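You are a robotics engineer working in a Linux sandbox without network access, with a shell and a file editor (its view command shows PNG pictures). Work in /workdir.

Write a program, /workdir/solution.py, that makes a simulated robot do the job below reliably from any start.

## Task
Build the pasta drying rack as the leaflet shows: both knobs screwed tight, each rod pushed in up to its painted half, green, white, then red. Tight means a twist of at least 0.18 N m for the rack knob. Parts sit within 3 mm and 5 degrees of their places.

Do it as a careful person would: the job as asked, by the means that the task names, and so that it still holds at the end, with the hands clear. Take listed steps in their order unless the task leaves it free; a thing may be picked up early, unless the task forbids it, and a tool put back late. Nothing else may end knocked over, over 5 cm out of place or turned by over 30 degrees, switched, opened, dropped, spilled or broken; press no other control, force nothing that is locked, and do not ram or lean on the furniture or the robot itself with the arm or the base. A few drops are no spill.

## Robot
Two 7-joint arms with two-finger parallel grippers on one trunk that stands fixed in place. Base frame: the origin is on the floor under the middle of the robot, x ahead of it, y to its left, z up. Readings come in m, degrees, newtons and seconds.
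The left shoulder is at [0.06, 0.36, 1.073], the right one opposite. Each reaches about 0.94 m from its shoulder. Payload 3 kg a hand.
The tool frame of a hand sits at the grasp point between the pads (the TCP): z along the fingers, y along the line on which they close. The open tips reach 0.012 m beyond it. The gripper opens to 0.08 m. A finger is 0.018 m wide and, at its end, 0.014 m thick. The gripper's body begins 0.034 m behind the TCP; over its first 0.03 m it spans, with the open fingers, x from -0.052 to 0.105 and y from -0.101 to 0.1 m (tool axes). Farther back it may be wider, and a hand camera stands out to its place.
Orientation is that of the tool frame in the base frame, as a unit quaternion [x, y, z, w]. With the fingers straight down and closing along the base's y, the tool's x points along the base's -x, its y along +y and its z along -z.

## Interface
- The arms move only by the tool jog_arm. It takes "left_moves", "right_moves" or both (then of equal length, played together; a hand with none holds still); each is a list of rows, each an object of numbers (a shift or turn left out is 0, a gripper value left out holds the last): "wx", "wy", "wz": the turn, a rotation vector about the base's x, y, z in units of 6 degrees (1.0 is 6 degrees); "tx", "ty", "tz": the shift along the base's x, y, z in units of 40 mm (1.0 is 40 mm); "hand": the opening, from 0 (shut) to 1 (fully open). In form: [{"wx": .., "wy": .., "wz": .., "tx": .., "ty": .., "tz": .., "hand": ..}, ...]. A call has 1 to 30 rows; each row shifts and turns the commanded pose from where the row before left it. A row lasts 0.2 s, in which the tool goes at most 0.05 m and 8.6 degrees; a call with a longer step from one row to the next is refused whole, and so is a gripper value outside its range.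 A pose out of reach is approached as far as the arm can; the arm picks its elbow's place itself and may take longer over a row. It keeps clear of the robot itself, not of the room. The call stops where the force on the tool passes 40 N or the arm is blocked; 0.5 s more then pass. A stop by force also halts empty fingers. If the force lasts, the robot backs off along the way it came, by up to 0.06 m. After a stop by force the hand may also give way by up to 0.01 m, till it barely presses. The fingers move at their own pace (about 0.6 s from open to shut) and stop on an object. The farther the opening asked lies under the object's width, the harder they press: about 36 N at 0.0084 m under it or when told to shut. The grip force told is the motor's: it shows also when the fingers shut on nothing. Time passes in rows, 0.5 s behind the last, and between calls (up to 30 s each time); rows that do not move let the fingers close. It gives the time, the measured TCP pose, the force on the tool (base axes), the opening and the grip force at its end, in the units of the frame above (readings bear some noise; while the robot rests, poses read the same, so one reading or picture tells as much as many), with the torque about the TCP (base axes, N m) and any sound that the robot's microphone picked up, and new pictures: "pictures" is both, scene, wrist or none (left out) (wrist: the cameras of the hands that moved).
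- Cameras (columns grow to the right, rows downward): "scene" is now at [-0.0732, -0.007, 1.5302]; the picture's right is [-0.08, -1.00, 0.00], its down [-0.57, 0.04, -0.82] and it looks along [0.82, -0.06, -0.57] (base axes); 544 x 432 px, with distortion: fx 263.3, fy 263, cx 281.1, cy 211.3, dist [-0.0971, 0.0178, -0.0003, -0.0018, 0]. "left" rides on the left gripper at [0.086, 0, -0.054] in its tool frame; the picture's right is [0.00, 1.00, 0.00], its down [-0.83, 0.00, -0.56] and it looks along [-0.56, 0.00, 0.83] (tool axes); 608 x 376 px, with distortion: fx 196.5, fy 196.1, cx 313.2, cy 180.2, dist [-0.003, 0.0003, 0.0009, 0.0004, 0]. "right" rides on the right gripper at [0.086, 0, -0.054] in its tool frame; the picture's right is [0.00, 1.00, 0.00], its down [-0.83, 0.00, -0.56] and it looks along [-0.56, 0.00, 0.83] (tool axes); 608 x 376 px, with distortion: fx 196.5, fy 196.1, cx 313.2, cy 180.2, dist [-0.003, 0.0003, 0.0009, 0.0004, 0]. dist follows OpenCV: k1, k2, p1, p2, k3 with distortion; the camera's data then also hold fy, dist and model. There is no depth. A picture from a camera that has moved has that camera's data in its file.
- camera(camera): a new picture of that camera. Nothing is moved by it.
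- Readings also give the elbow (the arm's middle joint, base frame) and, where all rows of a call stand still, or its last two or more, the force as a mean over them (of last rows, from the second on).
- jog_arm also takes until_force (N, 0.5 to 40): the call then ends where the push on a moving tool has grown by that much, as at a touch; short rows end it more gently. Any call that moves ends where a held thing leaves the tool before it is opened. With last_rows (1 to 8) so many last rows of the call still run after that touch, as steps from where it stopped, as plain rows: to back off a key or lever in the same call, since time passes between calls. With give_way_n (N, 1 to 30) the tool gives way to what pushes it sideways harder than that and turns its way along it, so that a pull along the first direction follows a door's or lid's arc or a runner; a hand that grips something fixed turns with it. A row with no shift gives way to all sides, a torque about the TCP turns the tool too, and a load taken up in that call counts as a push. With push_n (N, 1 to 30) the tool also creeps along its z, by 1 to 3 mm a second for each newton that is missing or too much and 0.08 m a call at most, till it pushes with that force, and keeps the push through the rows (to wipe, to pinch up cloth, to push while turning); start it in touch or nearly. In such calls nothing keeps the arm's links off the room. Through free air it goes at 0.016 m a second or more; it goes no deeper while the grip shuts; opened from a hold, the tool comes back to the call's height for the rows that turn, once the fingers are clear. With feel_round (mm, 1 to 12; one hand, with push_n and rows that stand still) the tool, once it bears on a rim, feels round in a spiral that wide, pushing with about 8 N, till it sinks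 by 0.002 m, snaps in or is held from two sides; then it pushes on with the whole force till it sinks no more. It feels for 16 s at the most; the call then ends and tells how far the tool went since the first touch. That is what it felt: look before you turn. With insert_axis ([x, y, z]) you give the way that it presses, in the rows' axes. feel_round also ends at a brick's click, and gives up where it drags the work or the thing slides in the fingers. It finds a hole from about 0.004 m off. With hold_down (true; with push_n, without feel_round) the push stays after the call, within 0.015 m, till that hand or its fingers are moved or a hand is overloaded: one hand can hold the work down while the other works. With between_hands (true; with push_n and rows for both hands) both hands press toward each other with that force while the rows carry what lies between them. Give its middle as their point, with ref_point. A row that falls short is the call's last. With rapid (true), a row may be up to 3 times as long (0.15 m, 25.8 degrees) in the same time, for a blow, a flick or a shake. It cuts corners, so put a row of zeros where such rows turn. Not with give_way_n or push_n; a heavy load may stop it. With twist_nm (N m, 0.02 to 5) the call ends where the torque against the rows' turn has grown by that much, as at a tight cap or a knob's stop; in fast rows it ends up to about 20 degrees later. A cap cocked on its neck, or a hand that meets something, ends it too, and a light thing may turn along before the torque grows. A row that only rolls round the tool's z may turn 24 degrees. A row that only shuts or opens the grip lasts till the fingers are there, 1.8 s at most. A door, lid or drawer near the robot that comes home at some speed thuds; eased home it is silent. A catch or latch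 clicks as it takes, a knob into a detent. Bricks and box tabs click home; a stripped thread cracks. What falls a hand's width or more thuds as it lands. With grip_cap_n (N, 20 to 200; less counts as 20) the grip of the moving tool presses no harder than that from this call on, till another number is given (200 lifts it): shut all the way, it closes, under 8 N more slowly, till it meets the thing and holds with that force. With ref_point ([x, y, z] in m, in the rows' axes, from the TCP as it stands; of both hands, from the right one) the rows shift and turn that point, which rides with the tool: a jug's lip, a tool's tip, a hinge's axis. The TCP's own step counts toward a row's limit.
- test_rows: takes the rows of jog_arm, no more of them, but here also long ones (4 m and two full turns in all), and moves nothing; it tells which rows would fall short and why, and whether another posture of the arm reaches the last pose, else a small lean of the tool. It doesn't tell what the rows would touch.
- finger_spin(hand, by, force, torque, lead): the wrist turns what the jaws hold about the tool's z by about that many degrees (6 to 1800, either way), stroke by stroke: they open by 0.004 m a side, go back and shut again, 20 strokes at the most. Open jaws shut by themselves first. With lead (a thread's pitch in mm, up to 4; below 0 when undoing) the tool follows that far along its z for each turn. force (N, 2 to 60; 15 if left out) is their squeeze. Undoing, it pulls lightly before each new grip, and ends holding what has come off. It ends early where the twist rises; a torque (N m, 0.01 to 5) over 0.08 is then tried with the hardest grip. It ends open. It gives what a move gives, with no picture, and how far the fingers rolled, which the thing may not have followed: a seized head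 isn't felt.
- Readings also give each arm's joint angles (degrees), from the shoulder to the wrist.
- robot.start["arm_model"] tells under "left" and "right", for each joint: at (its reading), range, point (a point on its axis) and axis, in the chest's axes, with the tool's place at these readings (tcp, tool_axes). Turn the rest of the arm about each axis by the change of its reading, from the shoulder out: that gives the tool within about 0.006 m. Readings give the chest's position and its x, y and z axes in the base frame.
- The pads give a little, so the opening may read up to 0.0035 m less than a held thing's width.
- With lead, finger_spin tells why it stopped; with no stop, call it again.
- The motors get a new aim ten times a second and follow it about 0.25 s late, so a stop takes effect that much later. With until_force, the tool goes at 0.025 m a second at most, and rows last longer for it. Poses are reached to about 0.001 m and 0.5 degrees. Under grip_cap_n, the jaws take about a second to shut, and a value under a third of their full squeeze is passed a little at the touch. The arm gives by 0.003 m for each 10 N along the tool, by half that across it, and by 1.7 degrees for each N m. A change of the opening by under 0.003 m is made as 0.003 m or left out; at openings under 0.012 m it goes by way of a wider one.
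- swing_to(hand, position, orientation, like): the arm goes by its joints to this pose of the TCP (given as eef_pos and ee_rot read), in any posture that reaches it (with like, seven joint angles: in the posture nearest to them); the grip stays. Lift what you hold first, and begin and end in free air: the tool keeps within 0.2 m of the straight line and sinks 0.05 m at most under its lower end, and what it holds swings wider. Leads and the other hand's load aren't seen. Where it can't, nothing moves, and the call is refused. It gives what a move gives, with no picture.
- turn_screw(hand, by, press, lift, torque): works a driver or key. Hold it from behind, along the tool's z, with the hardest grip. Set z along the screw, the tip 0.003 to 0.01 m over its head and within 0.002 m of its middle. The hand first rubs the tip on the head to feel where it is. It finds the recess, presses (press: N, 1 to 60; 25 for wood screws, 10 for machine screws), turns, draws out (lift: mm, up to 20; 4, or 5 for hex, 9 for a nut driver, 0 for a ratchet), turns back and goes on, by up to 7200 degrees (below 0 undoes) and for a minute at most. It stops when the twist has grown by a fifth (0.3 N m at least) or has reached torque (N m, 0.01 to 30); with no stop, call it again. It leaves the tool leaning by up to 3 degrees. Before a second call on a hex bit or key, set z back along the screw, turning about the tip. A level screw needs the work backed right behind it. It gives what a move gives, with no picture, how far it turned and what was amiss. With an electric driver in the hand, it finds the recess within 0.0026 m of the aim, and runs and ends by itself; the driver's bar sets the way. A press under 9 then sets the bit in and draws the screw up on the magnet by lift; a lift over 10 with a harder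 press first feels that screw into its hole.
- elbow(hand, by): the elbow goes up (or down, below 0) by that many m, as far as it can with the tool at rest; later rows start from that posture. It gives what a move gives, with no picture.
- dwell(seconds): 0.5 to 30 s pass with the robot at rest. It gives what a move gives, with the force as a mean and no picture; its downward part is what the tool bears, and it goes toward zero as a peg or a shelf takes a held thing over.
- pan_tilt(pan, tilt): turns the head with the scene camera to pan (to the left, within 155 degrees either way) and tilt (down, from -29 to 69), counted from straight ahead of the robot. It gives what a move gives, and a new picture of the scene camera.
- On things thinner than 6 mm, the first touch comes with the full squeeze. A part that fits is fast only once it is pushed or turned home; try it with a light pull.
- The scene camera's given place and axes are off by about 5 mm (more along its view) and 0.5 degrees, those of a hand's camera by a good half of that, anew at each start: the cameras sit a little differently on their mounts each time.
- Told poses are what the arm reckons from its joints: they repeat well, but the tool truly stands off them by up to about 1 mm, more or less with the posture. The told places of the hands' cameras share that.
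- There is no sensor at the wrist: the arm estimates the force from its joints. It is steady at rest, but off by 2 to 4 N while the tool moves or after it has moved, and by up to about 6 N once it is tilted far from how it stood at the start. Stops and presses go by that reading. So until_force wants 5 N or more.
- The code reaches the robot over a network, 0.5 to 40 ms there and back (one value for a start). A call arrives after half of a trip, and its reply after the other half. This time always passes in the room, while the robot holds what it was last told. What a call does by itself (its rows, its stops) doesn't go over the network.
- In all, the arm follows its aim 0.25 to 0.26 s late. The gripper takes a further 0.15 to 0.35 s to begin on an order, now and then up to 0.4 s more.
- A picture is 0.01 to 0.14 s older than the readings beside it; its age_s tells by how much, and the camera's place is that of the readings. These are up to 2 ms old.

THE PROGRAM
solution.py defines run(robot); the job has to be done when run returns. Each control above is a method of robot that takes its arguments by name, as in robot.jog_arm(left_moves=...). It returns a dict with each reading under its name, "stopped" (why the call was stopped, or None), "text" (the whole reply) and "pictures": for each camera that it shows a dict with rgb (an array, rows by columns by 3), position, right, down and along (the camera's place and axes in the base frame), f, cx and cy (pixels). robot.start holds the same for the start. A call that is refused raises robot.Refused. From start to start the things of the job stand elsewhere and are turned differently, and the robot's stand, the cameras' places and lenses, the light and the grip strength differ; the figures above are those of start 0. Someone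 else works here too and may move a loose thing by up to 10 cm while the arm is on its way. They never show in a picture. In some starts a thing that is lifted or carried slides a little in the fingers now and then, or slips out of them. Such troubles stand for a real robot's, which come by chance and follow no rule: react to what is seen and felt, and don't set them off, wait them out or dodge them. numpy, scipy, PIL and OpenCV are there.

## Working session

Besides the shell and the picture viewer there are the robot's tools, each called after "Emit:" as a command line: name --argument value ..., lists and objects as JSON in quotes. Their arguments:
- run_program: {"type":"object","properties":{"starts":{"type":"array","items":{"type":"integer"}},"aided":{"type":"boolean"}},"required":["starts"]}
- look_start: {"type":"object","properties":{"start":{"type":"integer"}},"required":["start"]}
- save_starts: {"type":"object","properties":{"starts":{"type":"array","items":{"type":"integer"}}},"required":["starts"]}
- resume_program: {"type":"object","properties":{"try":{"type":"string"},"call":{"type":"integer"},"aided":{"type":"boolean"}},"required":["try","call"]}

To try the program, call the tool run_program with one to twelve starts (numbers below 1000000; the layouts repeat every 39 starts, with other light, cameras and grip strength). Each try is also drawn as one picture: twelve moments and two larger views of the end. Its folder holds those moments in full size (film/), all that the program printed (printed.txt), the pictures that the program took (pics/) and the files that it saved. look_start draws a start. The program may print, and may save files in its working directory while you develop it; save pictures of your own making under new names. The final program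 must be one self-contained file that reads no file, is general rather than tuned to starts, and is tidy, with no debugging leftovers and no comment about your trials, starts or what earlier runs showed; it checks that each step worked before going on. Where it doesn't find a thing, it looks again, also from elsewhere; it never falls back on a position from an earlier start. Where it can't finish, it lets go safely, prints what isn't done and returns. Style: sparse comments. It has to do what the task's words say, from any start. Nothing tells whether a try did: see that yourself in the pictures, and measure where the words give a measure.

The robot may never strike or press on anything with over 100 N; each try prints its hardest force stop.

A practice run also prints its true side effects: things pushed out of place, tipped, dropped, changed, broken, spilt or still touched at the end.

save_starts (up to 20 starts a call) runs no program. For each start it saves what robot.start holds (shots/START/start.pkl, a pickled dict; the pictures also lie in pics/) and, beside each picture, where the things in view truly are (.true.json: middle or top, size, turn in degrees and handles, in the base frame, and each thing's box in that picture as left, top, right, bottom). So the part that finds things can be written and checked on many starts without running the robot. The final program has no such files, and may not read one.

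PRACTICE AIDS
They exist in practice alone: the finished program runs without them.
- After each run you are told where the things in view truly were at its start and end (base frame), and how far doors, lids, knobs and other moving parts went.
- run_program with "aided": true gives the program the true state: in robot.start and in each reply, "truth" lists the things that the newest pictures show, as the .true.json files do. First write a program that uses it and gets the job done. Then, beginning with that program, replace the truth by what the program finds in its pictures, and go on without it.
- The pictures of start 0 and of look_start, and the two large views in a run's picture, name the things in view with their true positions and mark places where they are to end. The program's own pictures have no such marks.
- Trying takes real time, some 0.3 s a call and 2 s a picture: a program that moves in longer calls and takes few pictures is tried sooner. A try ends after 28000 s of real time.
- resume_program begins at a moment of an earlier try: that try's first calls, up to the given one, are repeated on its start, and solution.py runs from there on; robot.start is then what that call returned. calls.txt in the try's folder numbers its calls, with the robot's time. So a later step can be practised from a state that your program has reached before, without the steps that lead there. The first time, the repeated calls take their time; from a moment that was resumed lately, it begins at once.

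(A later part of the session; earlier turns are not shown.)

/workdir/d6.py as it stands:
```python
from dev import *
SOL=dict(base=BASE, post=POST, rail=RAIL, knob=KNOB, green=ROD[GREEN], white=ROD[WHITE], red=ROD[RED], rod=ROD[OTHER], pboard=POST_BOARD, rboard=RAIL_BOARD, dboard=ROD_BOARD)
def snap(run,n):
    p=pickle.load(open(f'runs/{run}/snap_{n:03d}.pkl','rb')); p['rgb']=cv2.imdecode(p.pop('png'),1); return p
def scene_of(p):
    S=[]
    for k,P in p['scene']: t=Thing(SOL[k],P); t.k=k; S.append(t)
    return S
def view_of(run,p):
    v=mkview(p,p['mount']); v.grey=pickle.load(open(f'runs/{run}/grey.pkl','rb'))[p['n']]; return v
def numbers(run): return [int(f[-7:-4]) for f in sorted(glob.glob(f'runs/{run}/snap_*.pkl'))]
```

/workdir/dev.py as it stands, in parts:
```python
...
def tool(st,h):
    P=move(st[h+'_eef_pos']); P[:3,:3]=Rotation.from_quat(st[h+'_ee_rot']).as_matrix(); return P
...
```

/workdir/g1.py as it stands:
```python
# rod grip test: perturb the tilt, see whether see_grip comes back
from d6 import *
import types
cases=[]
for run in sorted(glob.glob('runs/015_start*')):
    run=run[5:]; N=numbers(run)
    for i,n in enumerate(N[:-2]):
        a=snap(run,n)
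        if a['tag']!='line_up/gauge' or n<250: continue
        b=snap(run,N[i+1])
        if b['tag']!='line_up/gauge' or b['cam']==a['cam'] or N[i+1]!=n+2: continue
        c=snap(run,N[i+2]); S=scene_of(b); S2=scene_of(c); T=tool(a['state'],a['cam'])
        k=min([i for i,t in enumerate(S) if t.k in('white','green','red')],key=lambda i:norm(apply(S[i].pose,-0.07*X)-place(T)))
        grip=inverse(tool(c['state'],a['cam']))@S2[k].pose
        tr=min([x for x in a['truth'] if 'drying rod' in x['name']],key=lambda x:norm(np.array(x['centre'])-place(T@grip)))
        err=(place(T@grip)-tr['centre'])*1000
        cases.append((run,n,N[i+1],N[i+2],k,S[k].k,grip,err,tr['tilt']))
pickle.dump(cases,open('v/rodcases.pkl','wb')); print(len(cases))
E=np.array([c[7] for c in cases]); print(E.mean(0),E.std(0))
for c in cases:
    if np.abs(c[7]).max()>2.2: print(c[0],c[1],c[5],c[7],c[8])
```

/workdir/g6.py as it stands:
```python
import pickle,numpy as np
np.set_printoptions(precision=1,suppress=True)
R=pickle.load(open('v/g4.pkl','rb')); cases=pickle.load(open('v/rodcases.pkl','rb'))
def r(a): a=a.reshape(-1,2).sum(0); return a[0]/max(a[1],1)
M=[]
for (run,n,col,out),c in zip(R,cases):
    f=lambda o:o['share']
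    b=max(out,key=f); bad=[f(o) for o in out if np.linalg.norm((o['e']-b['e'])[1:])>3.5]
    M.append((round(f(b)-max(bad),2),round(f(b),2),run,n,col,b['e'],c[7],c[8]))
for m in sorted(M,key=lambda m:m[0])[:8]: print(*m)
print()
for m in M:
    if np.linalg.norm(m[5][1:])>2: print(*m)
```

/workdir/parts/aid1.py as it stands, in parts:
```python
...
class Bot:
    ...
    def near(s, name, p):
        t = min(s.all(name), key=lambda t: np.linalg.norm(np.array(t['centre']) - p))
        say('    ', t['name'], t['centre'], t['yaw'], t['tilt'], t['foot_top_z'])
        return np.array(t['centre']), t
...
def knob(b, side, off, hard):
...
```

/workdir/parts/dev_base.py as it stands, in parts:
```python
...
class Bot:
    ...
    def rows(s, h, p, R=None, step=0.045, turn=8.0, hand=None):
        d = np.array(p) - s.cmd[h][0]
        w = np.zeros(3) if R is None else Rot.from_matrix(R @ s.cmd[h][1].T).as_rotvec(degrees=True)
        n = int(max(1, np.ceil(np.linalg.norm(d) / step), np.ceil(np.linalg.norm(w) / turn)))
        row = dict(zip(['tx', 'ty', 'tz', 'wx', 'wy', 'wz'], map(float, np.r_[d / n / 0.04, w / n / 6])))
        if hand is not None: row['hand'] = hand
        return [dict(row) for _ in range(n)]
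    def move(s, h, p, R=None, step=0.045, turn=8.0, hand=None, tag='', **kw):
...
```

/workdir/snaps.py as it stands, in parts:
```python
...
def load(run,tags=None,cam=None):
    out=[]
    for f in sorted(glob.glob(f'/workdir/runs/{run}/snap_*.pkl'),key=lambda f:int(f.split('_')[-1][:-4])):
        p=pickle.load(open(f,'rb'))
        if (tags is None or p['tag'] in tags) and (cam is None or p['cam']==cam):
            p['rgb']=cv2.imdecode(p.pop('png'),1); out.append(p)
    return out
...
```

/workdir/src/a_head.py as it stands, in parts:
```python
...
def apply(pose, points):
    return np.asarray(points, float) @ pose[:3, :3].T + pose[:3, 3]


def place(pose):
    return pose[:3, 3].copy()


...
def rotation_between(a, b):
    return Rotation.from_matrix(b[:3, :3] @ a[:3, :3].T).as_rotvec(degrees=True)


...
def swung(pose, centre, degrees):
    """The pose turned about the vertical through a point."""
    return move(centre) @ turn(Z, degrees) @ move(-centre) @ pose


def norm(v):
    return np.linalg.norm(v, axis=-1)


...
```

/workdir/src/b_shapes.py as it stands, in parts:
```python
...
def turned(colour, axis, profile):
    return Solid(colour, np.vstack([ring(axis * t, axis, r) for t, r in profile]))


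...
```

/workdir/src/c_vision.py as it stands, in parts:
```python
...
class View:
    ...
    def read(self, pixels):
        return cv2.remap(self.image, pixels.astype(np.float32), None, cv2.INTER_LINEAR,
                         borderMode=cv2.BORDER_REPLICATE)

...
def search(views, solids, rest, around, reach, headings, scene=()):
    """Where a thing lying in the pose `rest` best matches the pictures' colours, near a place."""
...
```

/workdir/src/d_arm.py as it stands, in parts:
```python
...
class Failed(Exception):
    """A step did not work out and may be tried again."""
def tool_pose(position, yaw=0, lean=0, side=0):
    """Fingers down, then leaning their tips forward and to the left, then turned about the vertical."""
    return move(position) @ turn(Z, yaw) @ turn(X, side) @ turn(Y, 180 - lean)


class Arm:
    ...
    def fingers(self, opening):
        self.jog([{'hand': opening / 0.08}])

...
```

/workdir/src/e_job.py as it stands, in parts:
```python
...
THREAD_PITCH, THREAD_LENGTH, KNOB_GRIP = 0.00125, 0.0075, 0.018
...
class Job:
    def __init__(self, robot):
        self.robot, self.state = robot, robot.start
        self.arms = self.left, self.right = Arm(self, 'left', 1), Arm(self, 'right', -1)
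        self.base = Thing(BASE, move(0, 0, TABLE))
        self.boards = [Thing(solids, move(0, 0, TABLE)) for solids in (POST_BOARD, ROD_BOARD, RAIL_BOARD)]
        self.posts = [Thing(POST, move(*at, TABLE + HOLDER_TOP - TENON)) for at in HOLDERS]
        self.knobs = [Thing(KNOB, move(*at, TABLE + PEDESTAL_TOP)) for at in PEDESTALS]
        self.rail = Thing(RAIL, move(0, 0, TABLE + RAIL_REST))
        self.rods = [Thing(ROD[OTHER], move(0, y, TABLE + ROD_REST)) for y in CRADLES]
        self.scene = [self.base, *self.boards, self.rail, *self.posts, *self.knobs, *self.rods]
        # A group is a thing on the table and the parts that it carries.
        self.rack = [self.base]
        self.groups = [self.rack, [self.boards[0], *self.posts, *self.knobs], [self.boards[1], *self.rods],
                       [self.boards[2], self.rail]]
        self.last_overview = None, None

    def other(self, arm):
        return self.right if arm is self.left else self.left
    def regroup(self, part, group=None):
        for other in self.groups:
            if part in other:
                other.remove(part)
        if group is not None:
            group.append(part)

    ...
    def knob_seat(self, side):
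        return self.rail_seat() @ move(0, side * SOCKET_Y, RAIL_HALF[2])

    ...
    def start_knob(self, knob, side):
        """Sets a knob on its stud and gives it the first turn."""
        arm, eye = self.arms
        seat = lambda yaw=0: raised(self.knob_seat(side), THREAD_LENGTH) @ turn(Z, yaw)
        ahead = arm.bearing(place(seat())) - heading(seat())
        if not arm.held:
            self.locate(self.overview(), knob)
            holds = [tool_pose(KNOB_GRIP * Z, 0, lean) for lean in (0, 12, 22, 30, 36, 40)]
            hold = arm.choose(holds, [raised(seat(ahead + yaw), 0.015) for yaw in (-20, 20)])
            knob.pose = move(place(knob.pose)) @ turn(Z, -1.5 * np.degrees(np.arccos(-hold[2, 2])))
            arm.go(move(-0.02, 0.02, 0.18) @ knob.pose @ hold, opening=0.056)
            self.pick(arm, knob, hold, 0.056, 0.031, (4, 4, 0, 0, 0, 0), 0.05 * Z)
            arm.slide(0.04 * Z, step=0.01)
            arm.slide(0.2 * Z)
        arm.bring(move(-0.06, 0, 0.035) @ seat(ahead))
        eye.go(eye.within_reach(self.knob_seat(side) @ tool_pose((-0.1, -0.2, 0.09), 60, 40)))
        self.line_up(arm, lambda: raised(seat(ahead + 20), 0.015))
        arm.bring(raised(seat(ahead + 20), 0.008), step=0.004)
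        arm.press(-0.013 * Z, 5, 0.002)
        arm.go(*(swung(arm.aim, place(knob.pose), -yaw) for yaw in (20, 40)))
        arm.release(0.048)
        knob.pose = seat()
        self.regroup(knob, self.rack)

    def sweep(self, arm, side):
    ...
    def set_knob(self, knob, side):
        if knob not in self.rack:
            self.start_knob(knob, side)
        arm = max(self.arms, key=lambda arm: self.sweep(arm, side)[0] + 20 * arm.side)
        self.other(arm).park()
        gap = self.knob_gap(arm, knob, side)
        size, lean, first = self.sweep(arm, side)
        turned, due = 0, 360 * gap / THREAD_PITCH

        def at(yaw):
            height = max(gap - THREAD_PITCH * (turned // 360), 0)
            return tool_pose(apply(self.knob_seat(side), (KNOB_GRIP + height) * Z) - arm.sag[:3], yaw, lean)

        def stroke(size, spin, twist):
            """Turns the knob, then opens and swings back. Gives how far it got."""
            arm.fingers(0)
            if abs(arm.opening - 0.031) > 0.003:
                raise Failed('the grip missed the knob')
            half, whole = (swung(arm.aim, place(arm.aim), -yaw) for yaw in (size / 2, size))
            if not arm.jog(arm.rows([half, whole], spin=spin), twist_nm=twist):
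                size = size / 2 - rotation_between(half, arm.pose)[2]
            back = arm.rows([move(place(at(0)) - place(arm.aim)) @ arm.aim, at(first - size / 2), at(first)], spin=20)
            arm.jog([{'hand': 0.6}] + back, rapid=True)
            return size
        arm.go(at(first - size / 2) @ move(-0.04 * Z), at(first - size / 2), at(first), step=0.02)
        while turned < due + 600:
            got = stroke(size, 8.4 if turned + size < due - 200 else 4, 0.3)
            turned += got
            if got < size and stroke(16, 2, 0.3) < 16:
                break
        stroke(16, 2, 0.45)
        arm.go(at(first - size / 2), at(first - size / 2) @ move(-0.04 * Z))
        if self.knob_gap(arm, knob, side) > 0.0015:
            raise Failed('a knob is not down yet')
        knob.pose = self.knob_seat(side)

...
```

```bash
cd /workdir && python3 - <<'E'
p='src/e_job.py'; s=open(p).read()
def rep(a,b,n=1):
    global s
    assert s.count(a)==n,(a,s.count(a)); s=s.replace(a,b)
old=s[s.index("        turned, due = 0,"):s.index("        def stroke(size")]
rep(old,'''        self.to_turn = max(self.to_turn, 360 * gap / THREAD_PITCH - 300)

        def at(yaw):
            height = THREAD_PITCH * max(round(self.to_turn / 360), 0)
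            return tool_pose(apply(self.knob_seat(side), (KNOB_GRIP + height) * Z) - arm.sag[:3], yaw, lean)

''')
old=s[s.index("        def stroke(size"):s.index("        arm.go(at(first - size / 2), at(first - size / 2) @ move(-0.04 * Z))")]
rep(old,'''        def stroke(size, spin, twist):
            """Turns the knob, then opens and swings back. True if the twist rose on the way."""
            arm.fingers(0)
            if abs(arm.opening - 0.031) > 0.003:
                raise Failed('the grip missed the knob')
            half, whole = (swung(arm.aim, place(arm.aim), -yaw) for yaw in (size / 2, size))
            free = arm.jog(arm.rows([half, whole], spin=spin), twist_nm=twist)
            self.to_turn -= size / 2 - rotation_between(half, arm.aim)[2]
            back = arm.rows([move(place(at(0)) - place(arm.aim)) @ arm.aim, at(first - size / 2), at(first)], spin=20)
            arm.jog([{'hand': 0.6}] + back, rapid=True)
            return not free

        arm.go(at(first - size / 2) @ move(-0.04 * Z), at(first - size / 2), at(first), step=0.02)
        while self.to_turn > 16:
            stroke(min(size, self.to_turn - 6), 8.4, 0.35)
        # The twist reading is rough, so the seat takes several rises, and the whole thread turned.
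        rises = 0
        while rises < (2 if self.to_turn < -25 else 4) and self.to_turn > -200:
            rises += stroke(16, 2, 0.3)
        stroke(16, 2, 0.45)
''')
rep('''        knob.pose = seat()
        self.regroup(knob, self.rack)
''','''        knob.pose, self.to_turn = seat(), 360 * THREAD_LENGTH / THREAD_PITCH - 40
        self.regroup(knob, self.rack)
''')
rep("        self.last_overview = None, None\n","        self.last_overview = None, None\n        self.to_turn = 0\n")
open(p,'w').write(s)
E
sed -i "s/run=run\[5:\]; N=numbers(run)/run=run[5:]; N=numbers(run)/; s/runs\/015_start\*/runs\/016_start*/" g1.py; export OMP_NUM_THREADS=1; python3 g1.py && python3 g4.py && python3 g6.py
```

```text
93
[ 5.2  -0.31 -0.74] [26.92  1.07  7.54]
016_start103 260 white [133.01   1.21 -35.31] 90
016_start116 257 white [129.99   1.67 -37.96] 90
016_start62 255 white [133.03   2.11 -39.73] 90
016_start73 258 white [132.44  -8.5  -31.33] 90
0.02 0.17 116 257 white [53.  12.9 18.6] [130.    1.7 -38. ] 90
0.02 0.1 62 255 white [53.1 13.3 17.3] [133.    2.1 -39.7] 90
0.03 0.05 73 258 white [62.2 15.3 18.4] [132.4  -8.5 -31.3] 90
0.12 0.64 107 377 white [ 1.7 -0.2 -0.5] [-0.9 -0.7  0.1] 90
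0.13 0.17 103 260 white [81. 20. 43.] [133.    1.2 -35.3] 90
0.17 0.82 103 452 white [ 0.9 -0.1  0.3] [-1.4 -0.2  0.2] 90
0.17 0.72 92 343 white [-0.   0.4 -0.9] [-1.3 -1.   0.9] 90
0.19 0.74 103 447 white [ 0.8 -0.3  0.3] [-1.1 -0.5 -0. ] 96

0.13 0.17 103 260 white [81. 20. 43.] [133.    1.2 -35.3] 90
0.3 0.83 104 455 white [ 1.   1.3 -1.5] [-1.   0.3  0.4] 90
0.02 0.17 116 257 white [53.  12.9 18.6] [130.    1.7 -38. ] 90
0.37 0.84 44 415 white [ 0.1  0.5 -2.2] [-1.3 -0.1  1. ] 90
0.47 0.94 44 481 red [ 0.4 -0.2 -3.2] [0.1 0.1 0.9] 90
0.02 0.1 62 255 white [53.1 13.3 17.3] [133.    2.1 -39.7] 90
0.03 0.05 73 258 white [62.2 15.3 18.4] [132.4  -8.5 -31.3] 90
0.46 0.83 92 475 red [ 0.3 -0.  -2.2] [-0.4  0.3  1. ] 90
```

```bash
cd /workdir && cat > f1.py <<'E'
from d6 import *
for run in sorted(glob.glob(f'runs/{sys.argv[1]}_start*')):
    run=run[5:]; p=pickle.load(open(f'runs/{run}/snap_{numbers(run)[-1]:03d}.pkl','rb')); T=p['truth']
    K=sorted([t['centre'] for t in T if t['name'] in('rack knob','rack post')],key=lambda c:c[1]); a,b=np.mean(K[:2],0),np.mean(K[2:],0)
    R=sorted([t for t in T if 'drying' in t['name']],key=lambda t:-t['centre'][1])
    print(run[9:],' '.join('%.1f'%((t['centre'][0]-np.interp(t['centre'][1],[a[1],b[1]],[a[0],b[0]]))*1000) for t in R),'|',[t['tilt'] for t in R])
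E
python3 f1.py 016; echo; python3 f1.py 015; for d in runs/016_start*; do grep -c "set_rod \[.* o0" $d/log.txt; done | tr '\n' ' '
```

```text
103 -0.5 -1.0 -0.5 -1.0 -0.5 -1.0 -1.5 | [92, 92, 92, 92, 92, 92, 92]
104 -1.2 -0.5 -0.8 -1.0 -2.2 -1.5 0.2 | [92, 92, 92, 92, 92, 92, 92]
107 -1.1 -0.2 -0.4 -0.5 -0.6 -0.8 -0.9 | [92, 92, 92, 92, 92, 92, 92]
113 -0.7 -0.9 -1.1 -0.2 -0.4 0.4 0.2 | [92, 92, 92, 92, 92, 92, 92]
116 -1.0 -1.0 -1.0 -1.0 0.0 -1.0 0.0 | [92, 91, 92, 92, 92, 92, 92]
44 -0.1 -0.2 -0.4 -0.5 0.4 0.3 0.1 | [92, 92, 92, 92, 92, 92, 92]
62 -1.2 -1.5 -0.8 -1.0 -0.2 -0.5 -0.7 | [92, 92, 92, 92, 92, 92, 92]
73 0.0 0.0 0.0 0.0 -1.0 0.0 0.0 | [92, 92, 92, 92, 92, 92, 92]
80 0.0 -2.0 0.0 0.0 0.0 0.0 0.0 | [92, 92, 92, 92, 92, 92, 92]
84 -0.4 -0.4 -1.3 -1.2 -1.2 -1.1 -1.1 | [92, 92, 92, 92, 92, 92, 92]
92 -0.9 -0.8 -0.6 -0.5 -0.4 -0.2 -1.1 | [92, 92, 92, 92, 92, 92, 92]
98 -0.6 -0.2 -0.9 -0.5 -0.1 0.2 0.6 | [92, 92, 92, 92, 92, 92, 92]

0 -2.1 -0.2 -0.4 -0.5 -0.6 -0.8 0.1 | [92, 92, 92, 92, 92, 92, 92]
13 -0.8 -1.5 -1.3 -1.0 -0.8 -0.5 -0.2 | [92, 92, 92, 92, 92, 92, 92]
28 -1.1 -1.2 -0.4 -1.5 -0.6 -0.7 -0.9 | [92, 91, 92, 92, 91, 92, 92]
44 -0.9 -0.8 -0.7 -0.6 -0.4 -1.2 -1.1 | [92, 92, 92, 92, 92, 92, 92]
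48 -1.1 -1.2 -1.4 -0.5 -1.6 -0.8 -0.9 | [92, 92, 92, 92, 92, 92, 92]
50 -0.9 -0.8 -0.6 -0.5 -0.4 -1.2 -1.1 | [92, 92, 92, 92, 92, 92, 92]
55 -1.2 -0.2 -1.2 -1.1 -0.1 -0.1 -0.0 | [92, 92, 92, 92, 91, 92, 92]
58 -0.9 -1.8 -0.6 -0.5 -0.4 -0.2 -0.1 | [92, 92, 92, 92, 92, 92, 92]
62 -59.0 -59.0 -59.0 -59.0 -59.0 -59.0 -59.0 | [90, 90, 90, 90, 90, 90, 90]
7 -1.5 -2.0 -2.5 -1.0 -1.5 -1.0 -1.5 | [92, 92, 92, 92, 92, 92, 92]
70 -0.9 -1.8 -1.6 -1.5 -1.4 -1.2 -1.1 | [92, 92, 92, 92, 92, 92, 92]
73 -1.3 -90.0 -90.0 -90.0 -91.0 -91.0 -91.0 | [92, 90, 90, 90, 90, 90, 90]
0 0 0 0 0 0 0 0 0 0 0 0 
```

```bash
cd /workdir && cat > f2.py <<'E'
from d6 import *
import re
out=[]
def railx(T,y):
    K=sorted([t['centre'] for t in T if t['name'] in('rack knob','rack post')],key=lambda c:c[1])
    if len(K)<4: return np.nan
    a,b=np.mean(K[:2],0),np.mean(K[2:],0); return np.interp(y,[a[1],b[1]],[a[0],b[0]])
for run in sorted(glob.glob('runs/01[56]_start*')+glob.glob('runs/018_start*')):
    run=run[5:]; L={int(l.split()[0]):l for l in open(f'runs/{run}/log.txt') if l[0].isdigit()}; g=None
    end=pickle.load(open(f'runs/{run}/snap_{numbers(run)[-1]:03d}.pkl','rb'))['truth']
    for n in numbers(run):
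        p=pickle.load(open(f'runs/{run}/snap_{n:03d}.pkl','rb'))
        if p['tag']=='enter_rod/gauge' and (g is None or n!=g['n']+2): g=p
        if 'rod_gap' in p['tag'] and g:
            T=tool(g['state'],g['cam']); near=lambda TT,c:min([t for t in TT if 'drying' in t['name']],key=lambda t:norm(np.array(t['centre'])-c))['centre']
            c=near(g['truth'],place(T)+0.08*X); x=float(re.search(r'\[(\S+)',L[g['n']+4]).group(1))/1000
            over=c[0]+x-T[0,3]-railx(g['truth'],c[1]); c2=near(p['truth'],np.array(c)+.118*X); c3=near(end,np.array(c2))
            out.append((over*1000,(c2[0]-railx(p['truth'],c2[1]))*1000,(c3[0]-railx(end,c3[1]))*1000,(railx(p['truth'],c2[1])-railx(g['truth'],c[1]))*1000)); g=None
A=np.array(out); A=A[np.isfinite(A).all(1)]
for lo in np.arange(-4,5,1.):
    s=(A[:,0]>=lo)&(A[:,0]<lo+1)
    if s.any(): print('over',lo,s.sum(),'gap then mean %.2f min %.1f  end mean %.2f min %.1f rail moved %.2f'%(A[s,1].mean(),A[s,1].min(),A[s,2].mean(),A[s,2].min(),A[s,3].mean()))
E
python3 f2.py
```

```text
over -2.0 1 gap then mean -0.74 min -0.7  end mean -0.74 min -0.7 rail moved 0.00
over -1.0 22 gap then mean -0.63 min -1.5  end mean -0.82 min -2.0 rail moved -0.04
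over 0.0 53 gap then mean -0.64 min -1.5  end mean -0.80 min -2.0 rail moved -0.03
over 1.0 65 gap then mean -0.60 min -2.5  end mean -0.70 min -2.5 rail moved 0.03
over 2.0 7 gap then mean -0.48 min -1.8  end mean -0.43 min -0.9 rail moved 0.25
```

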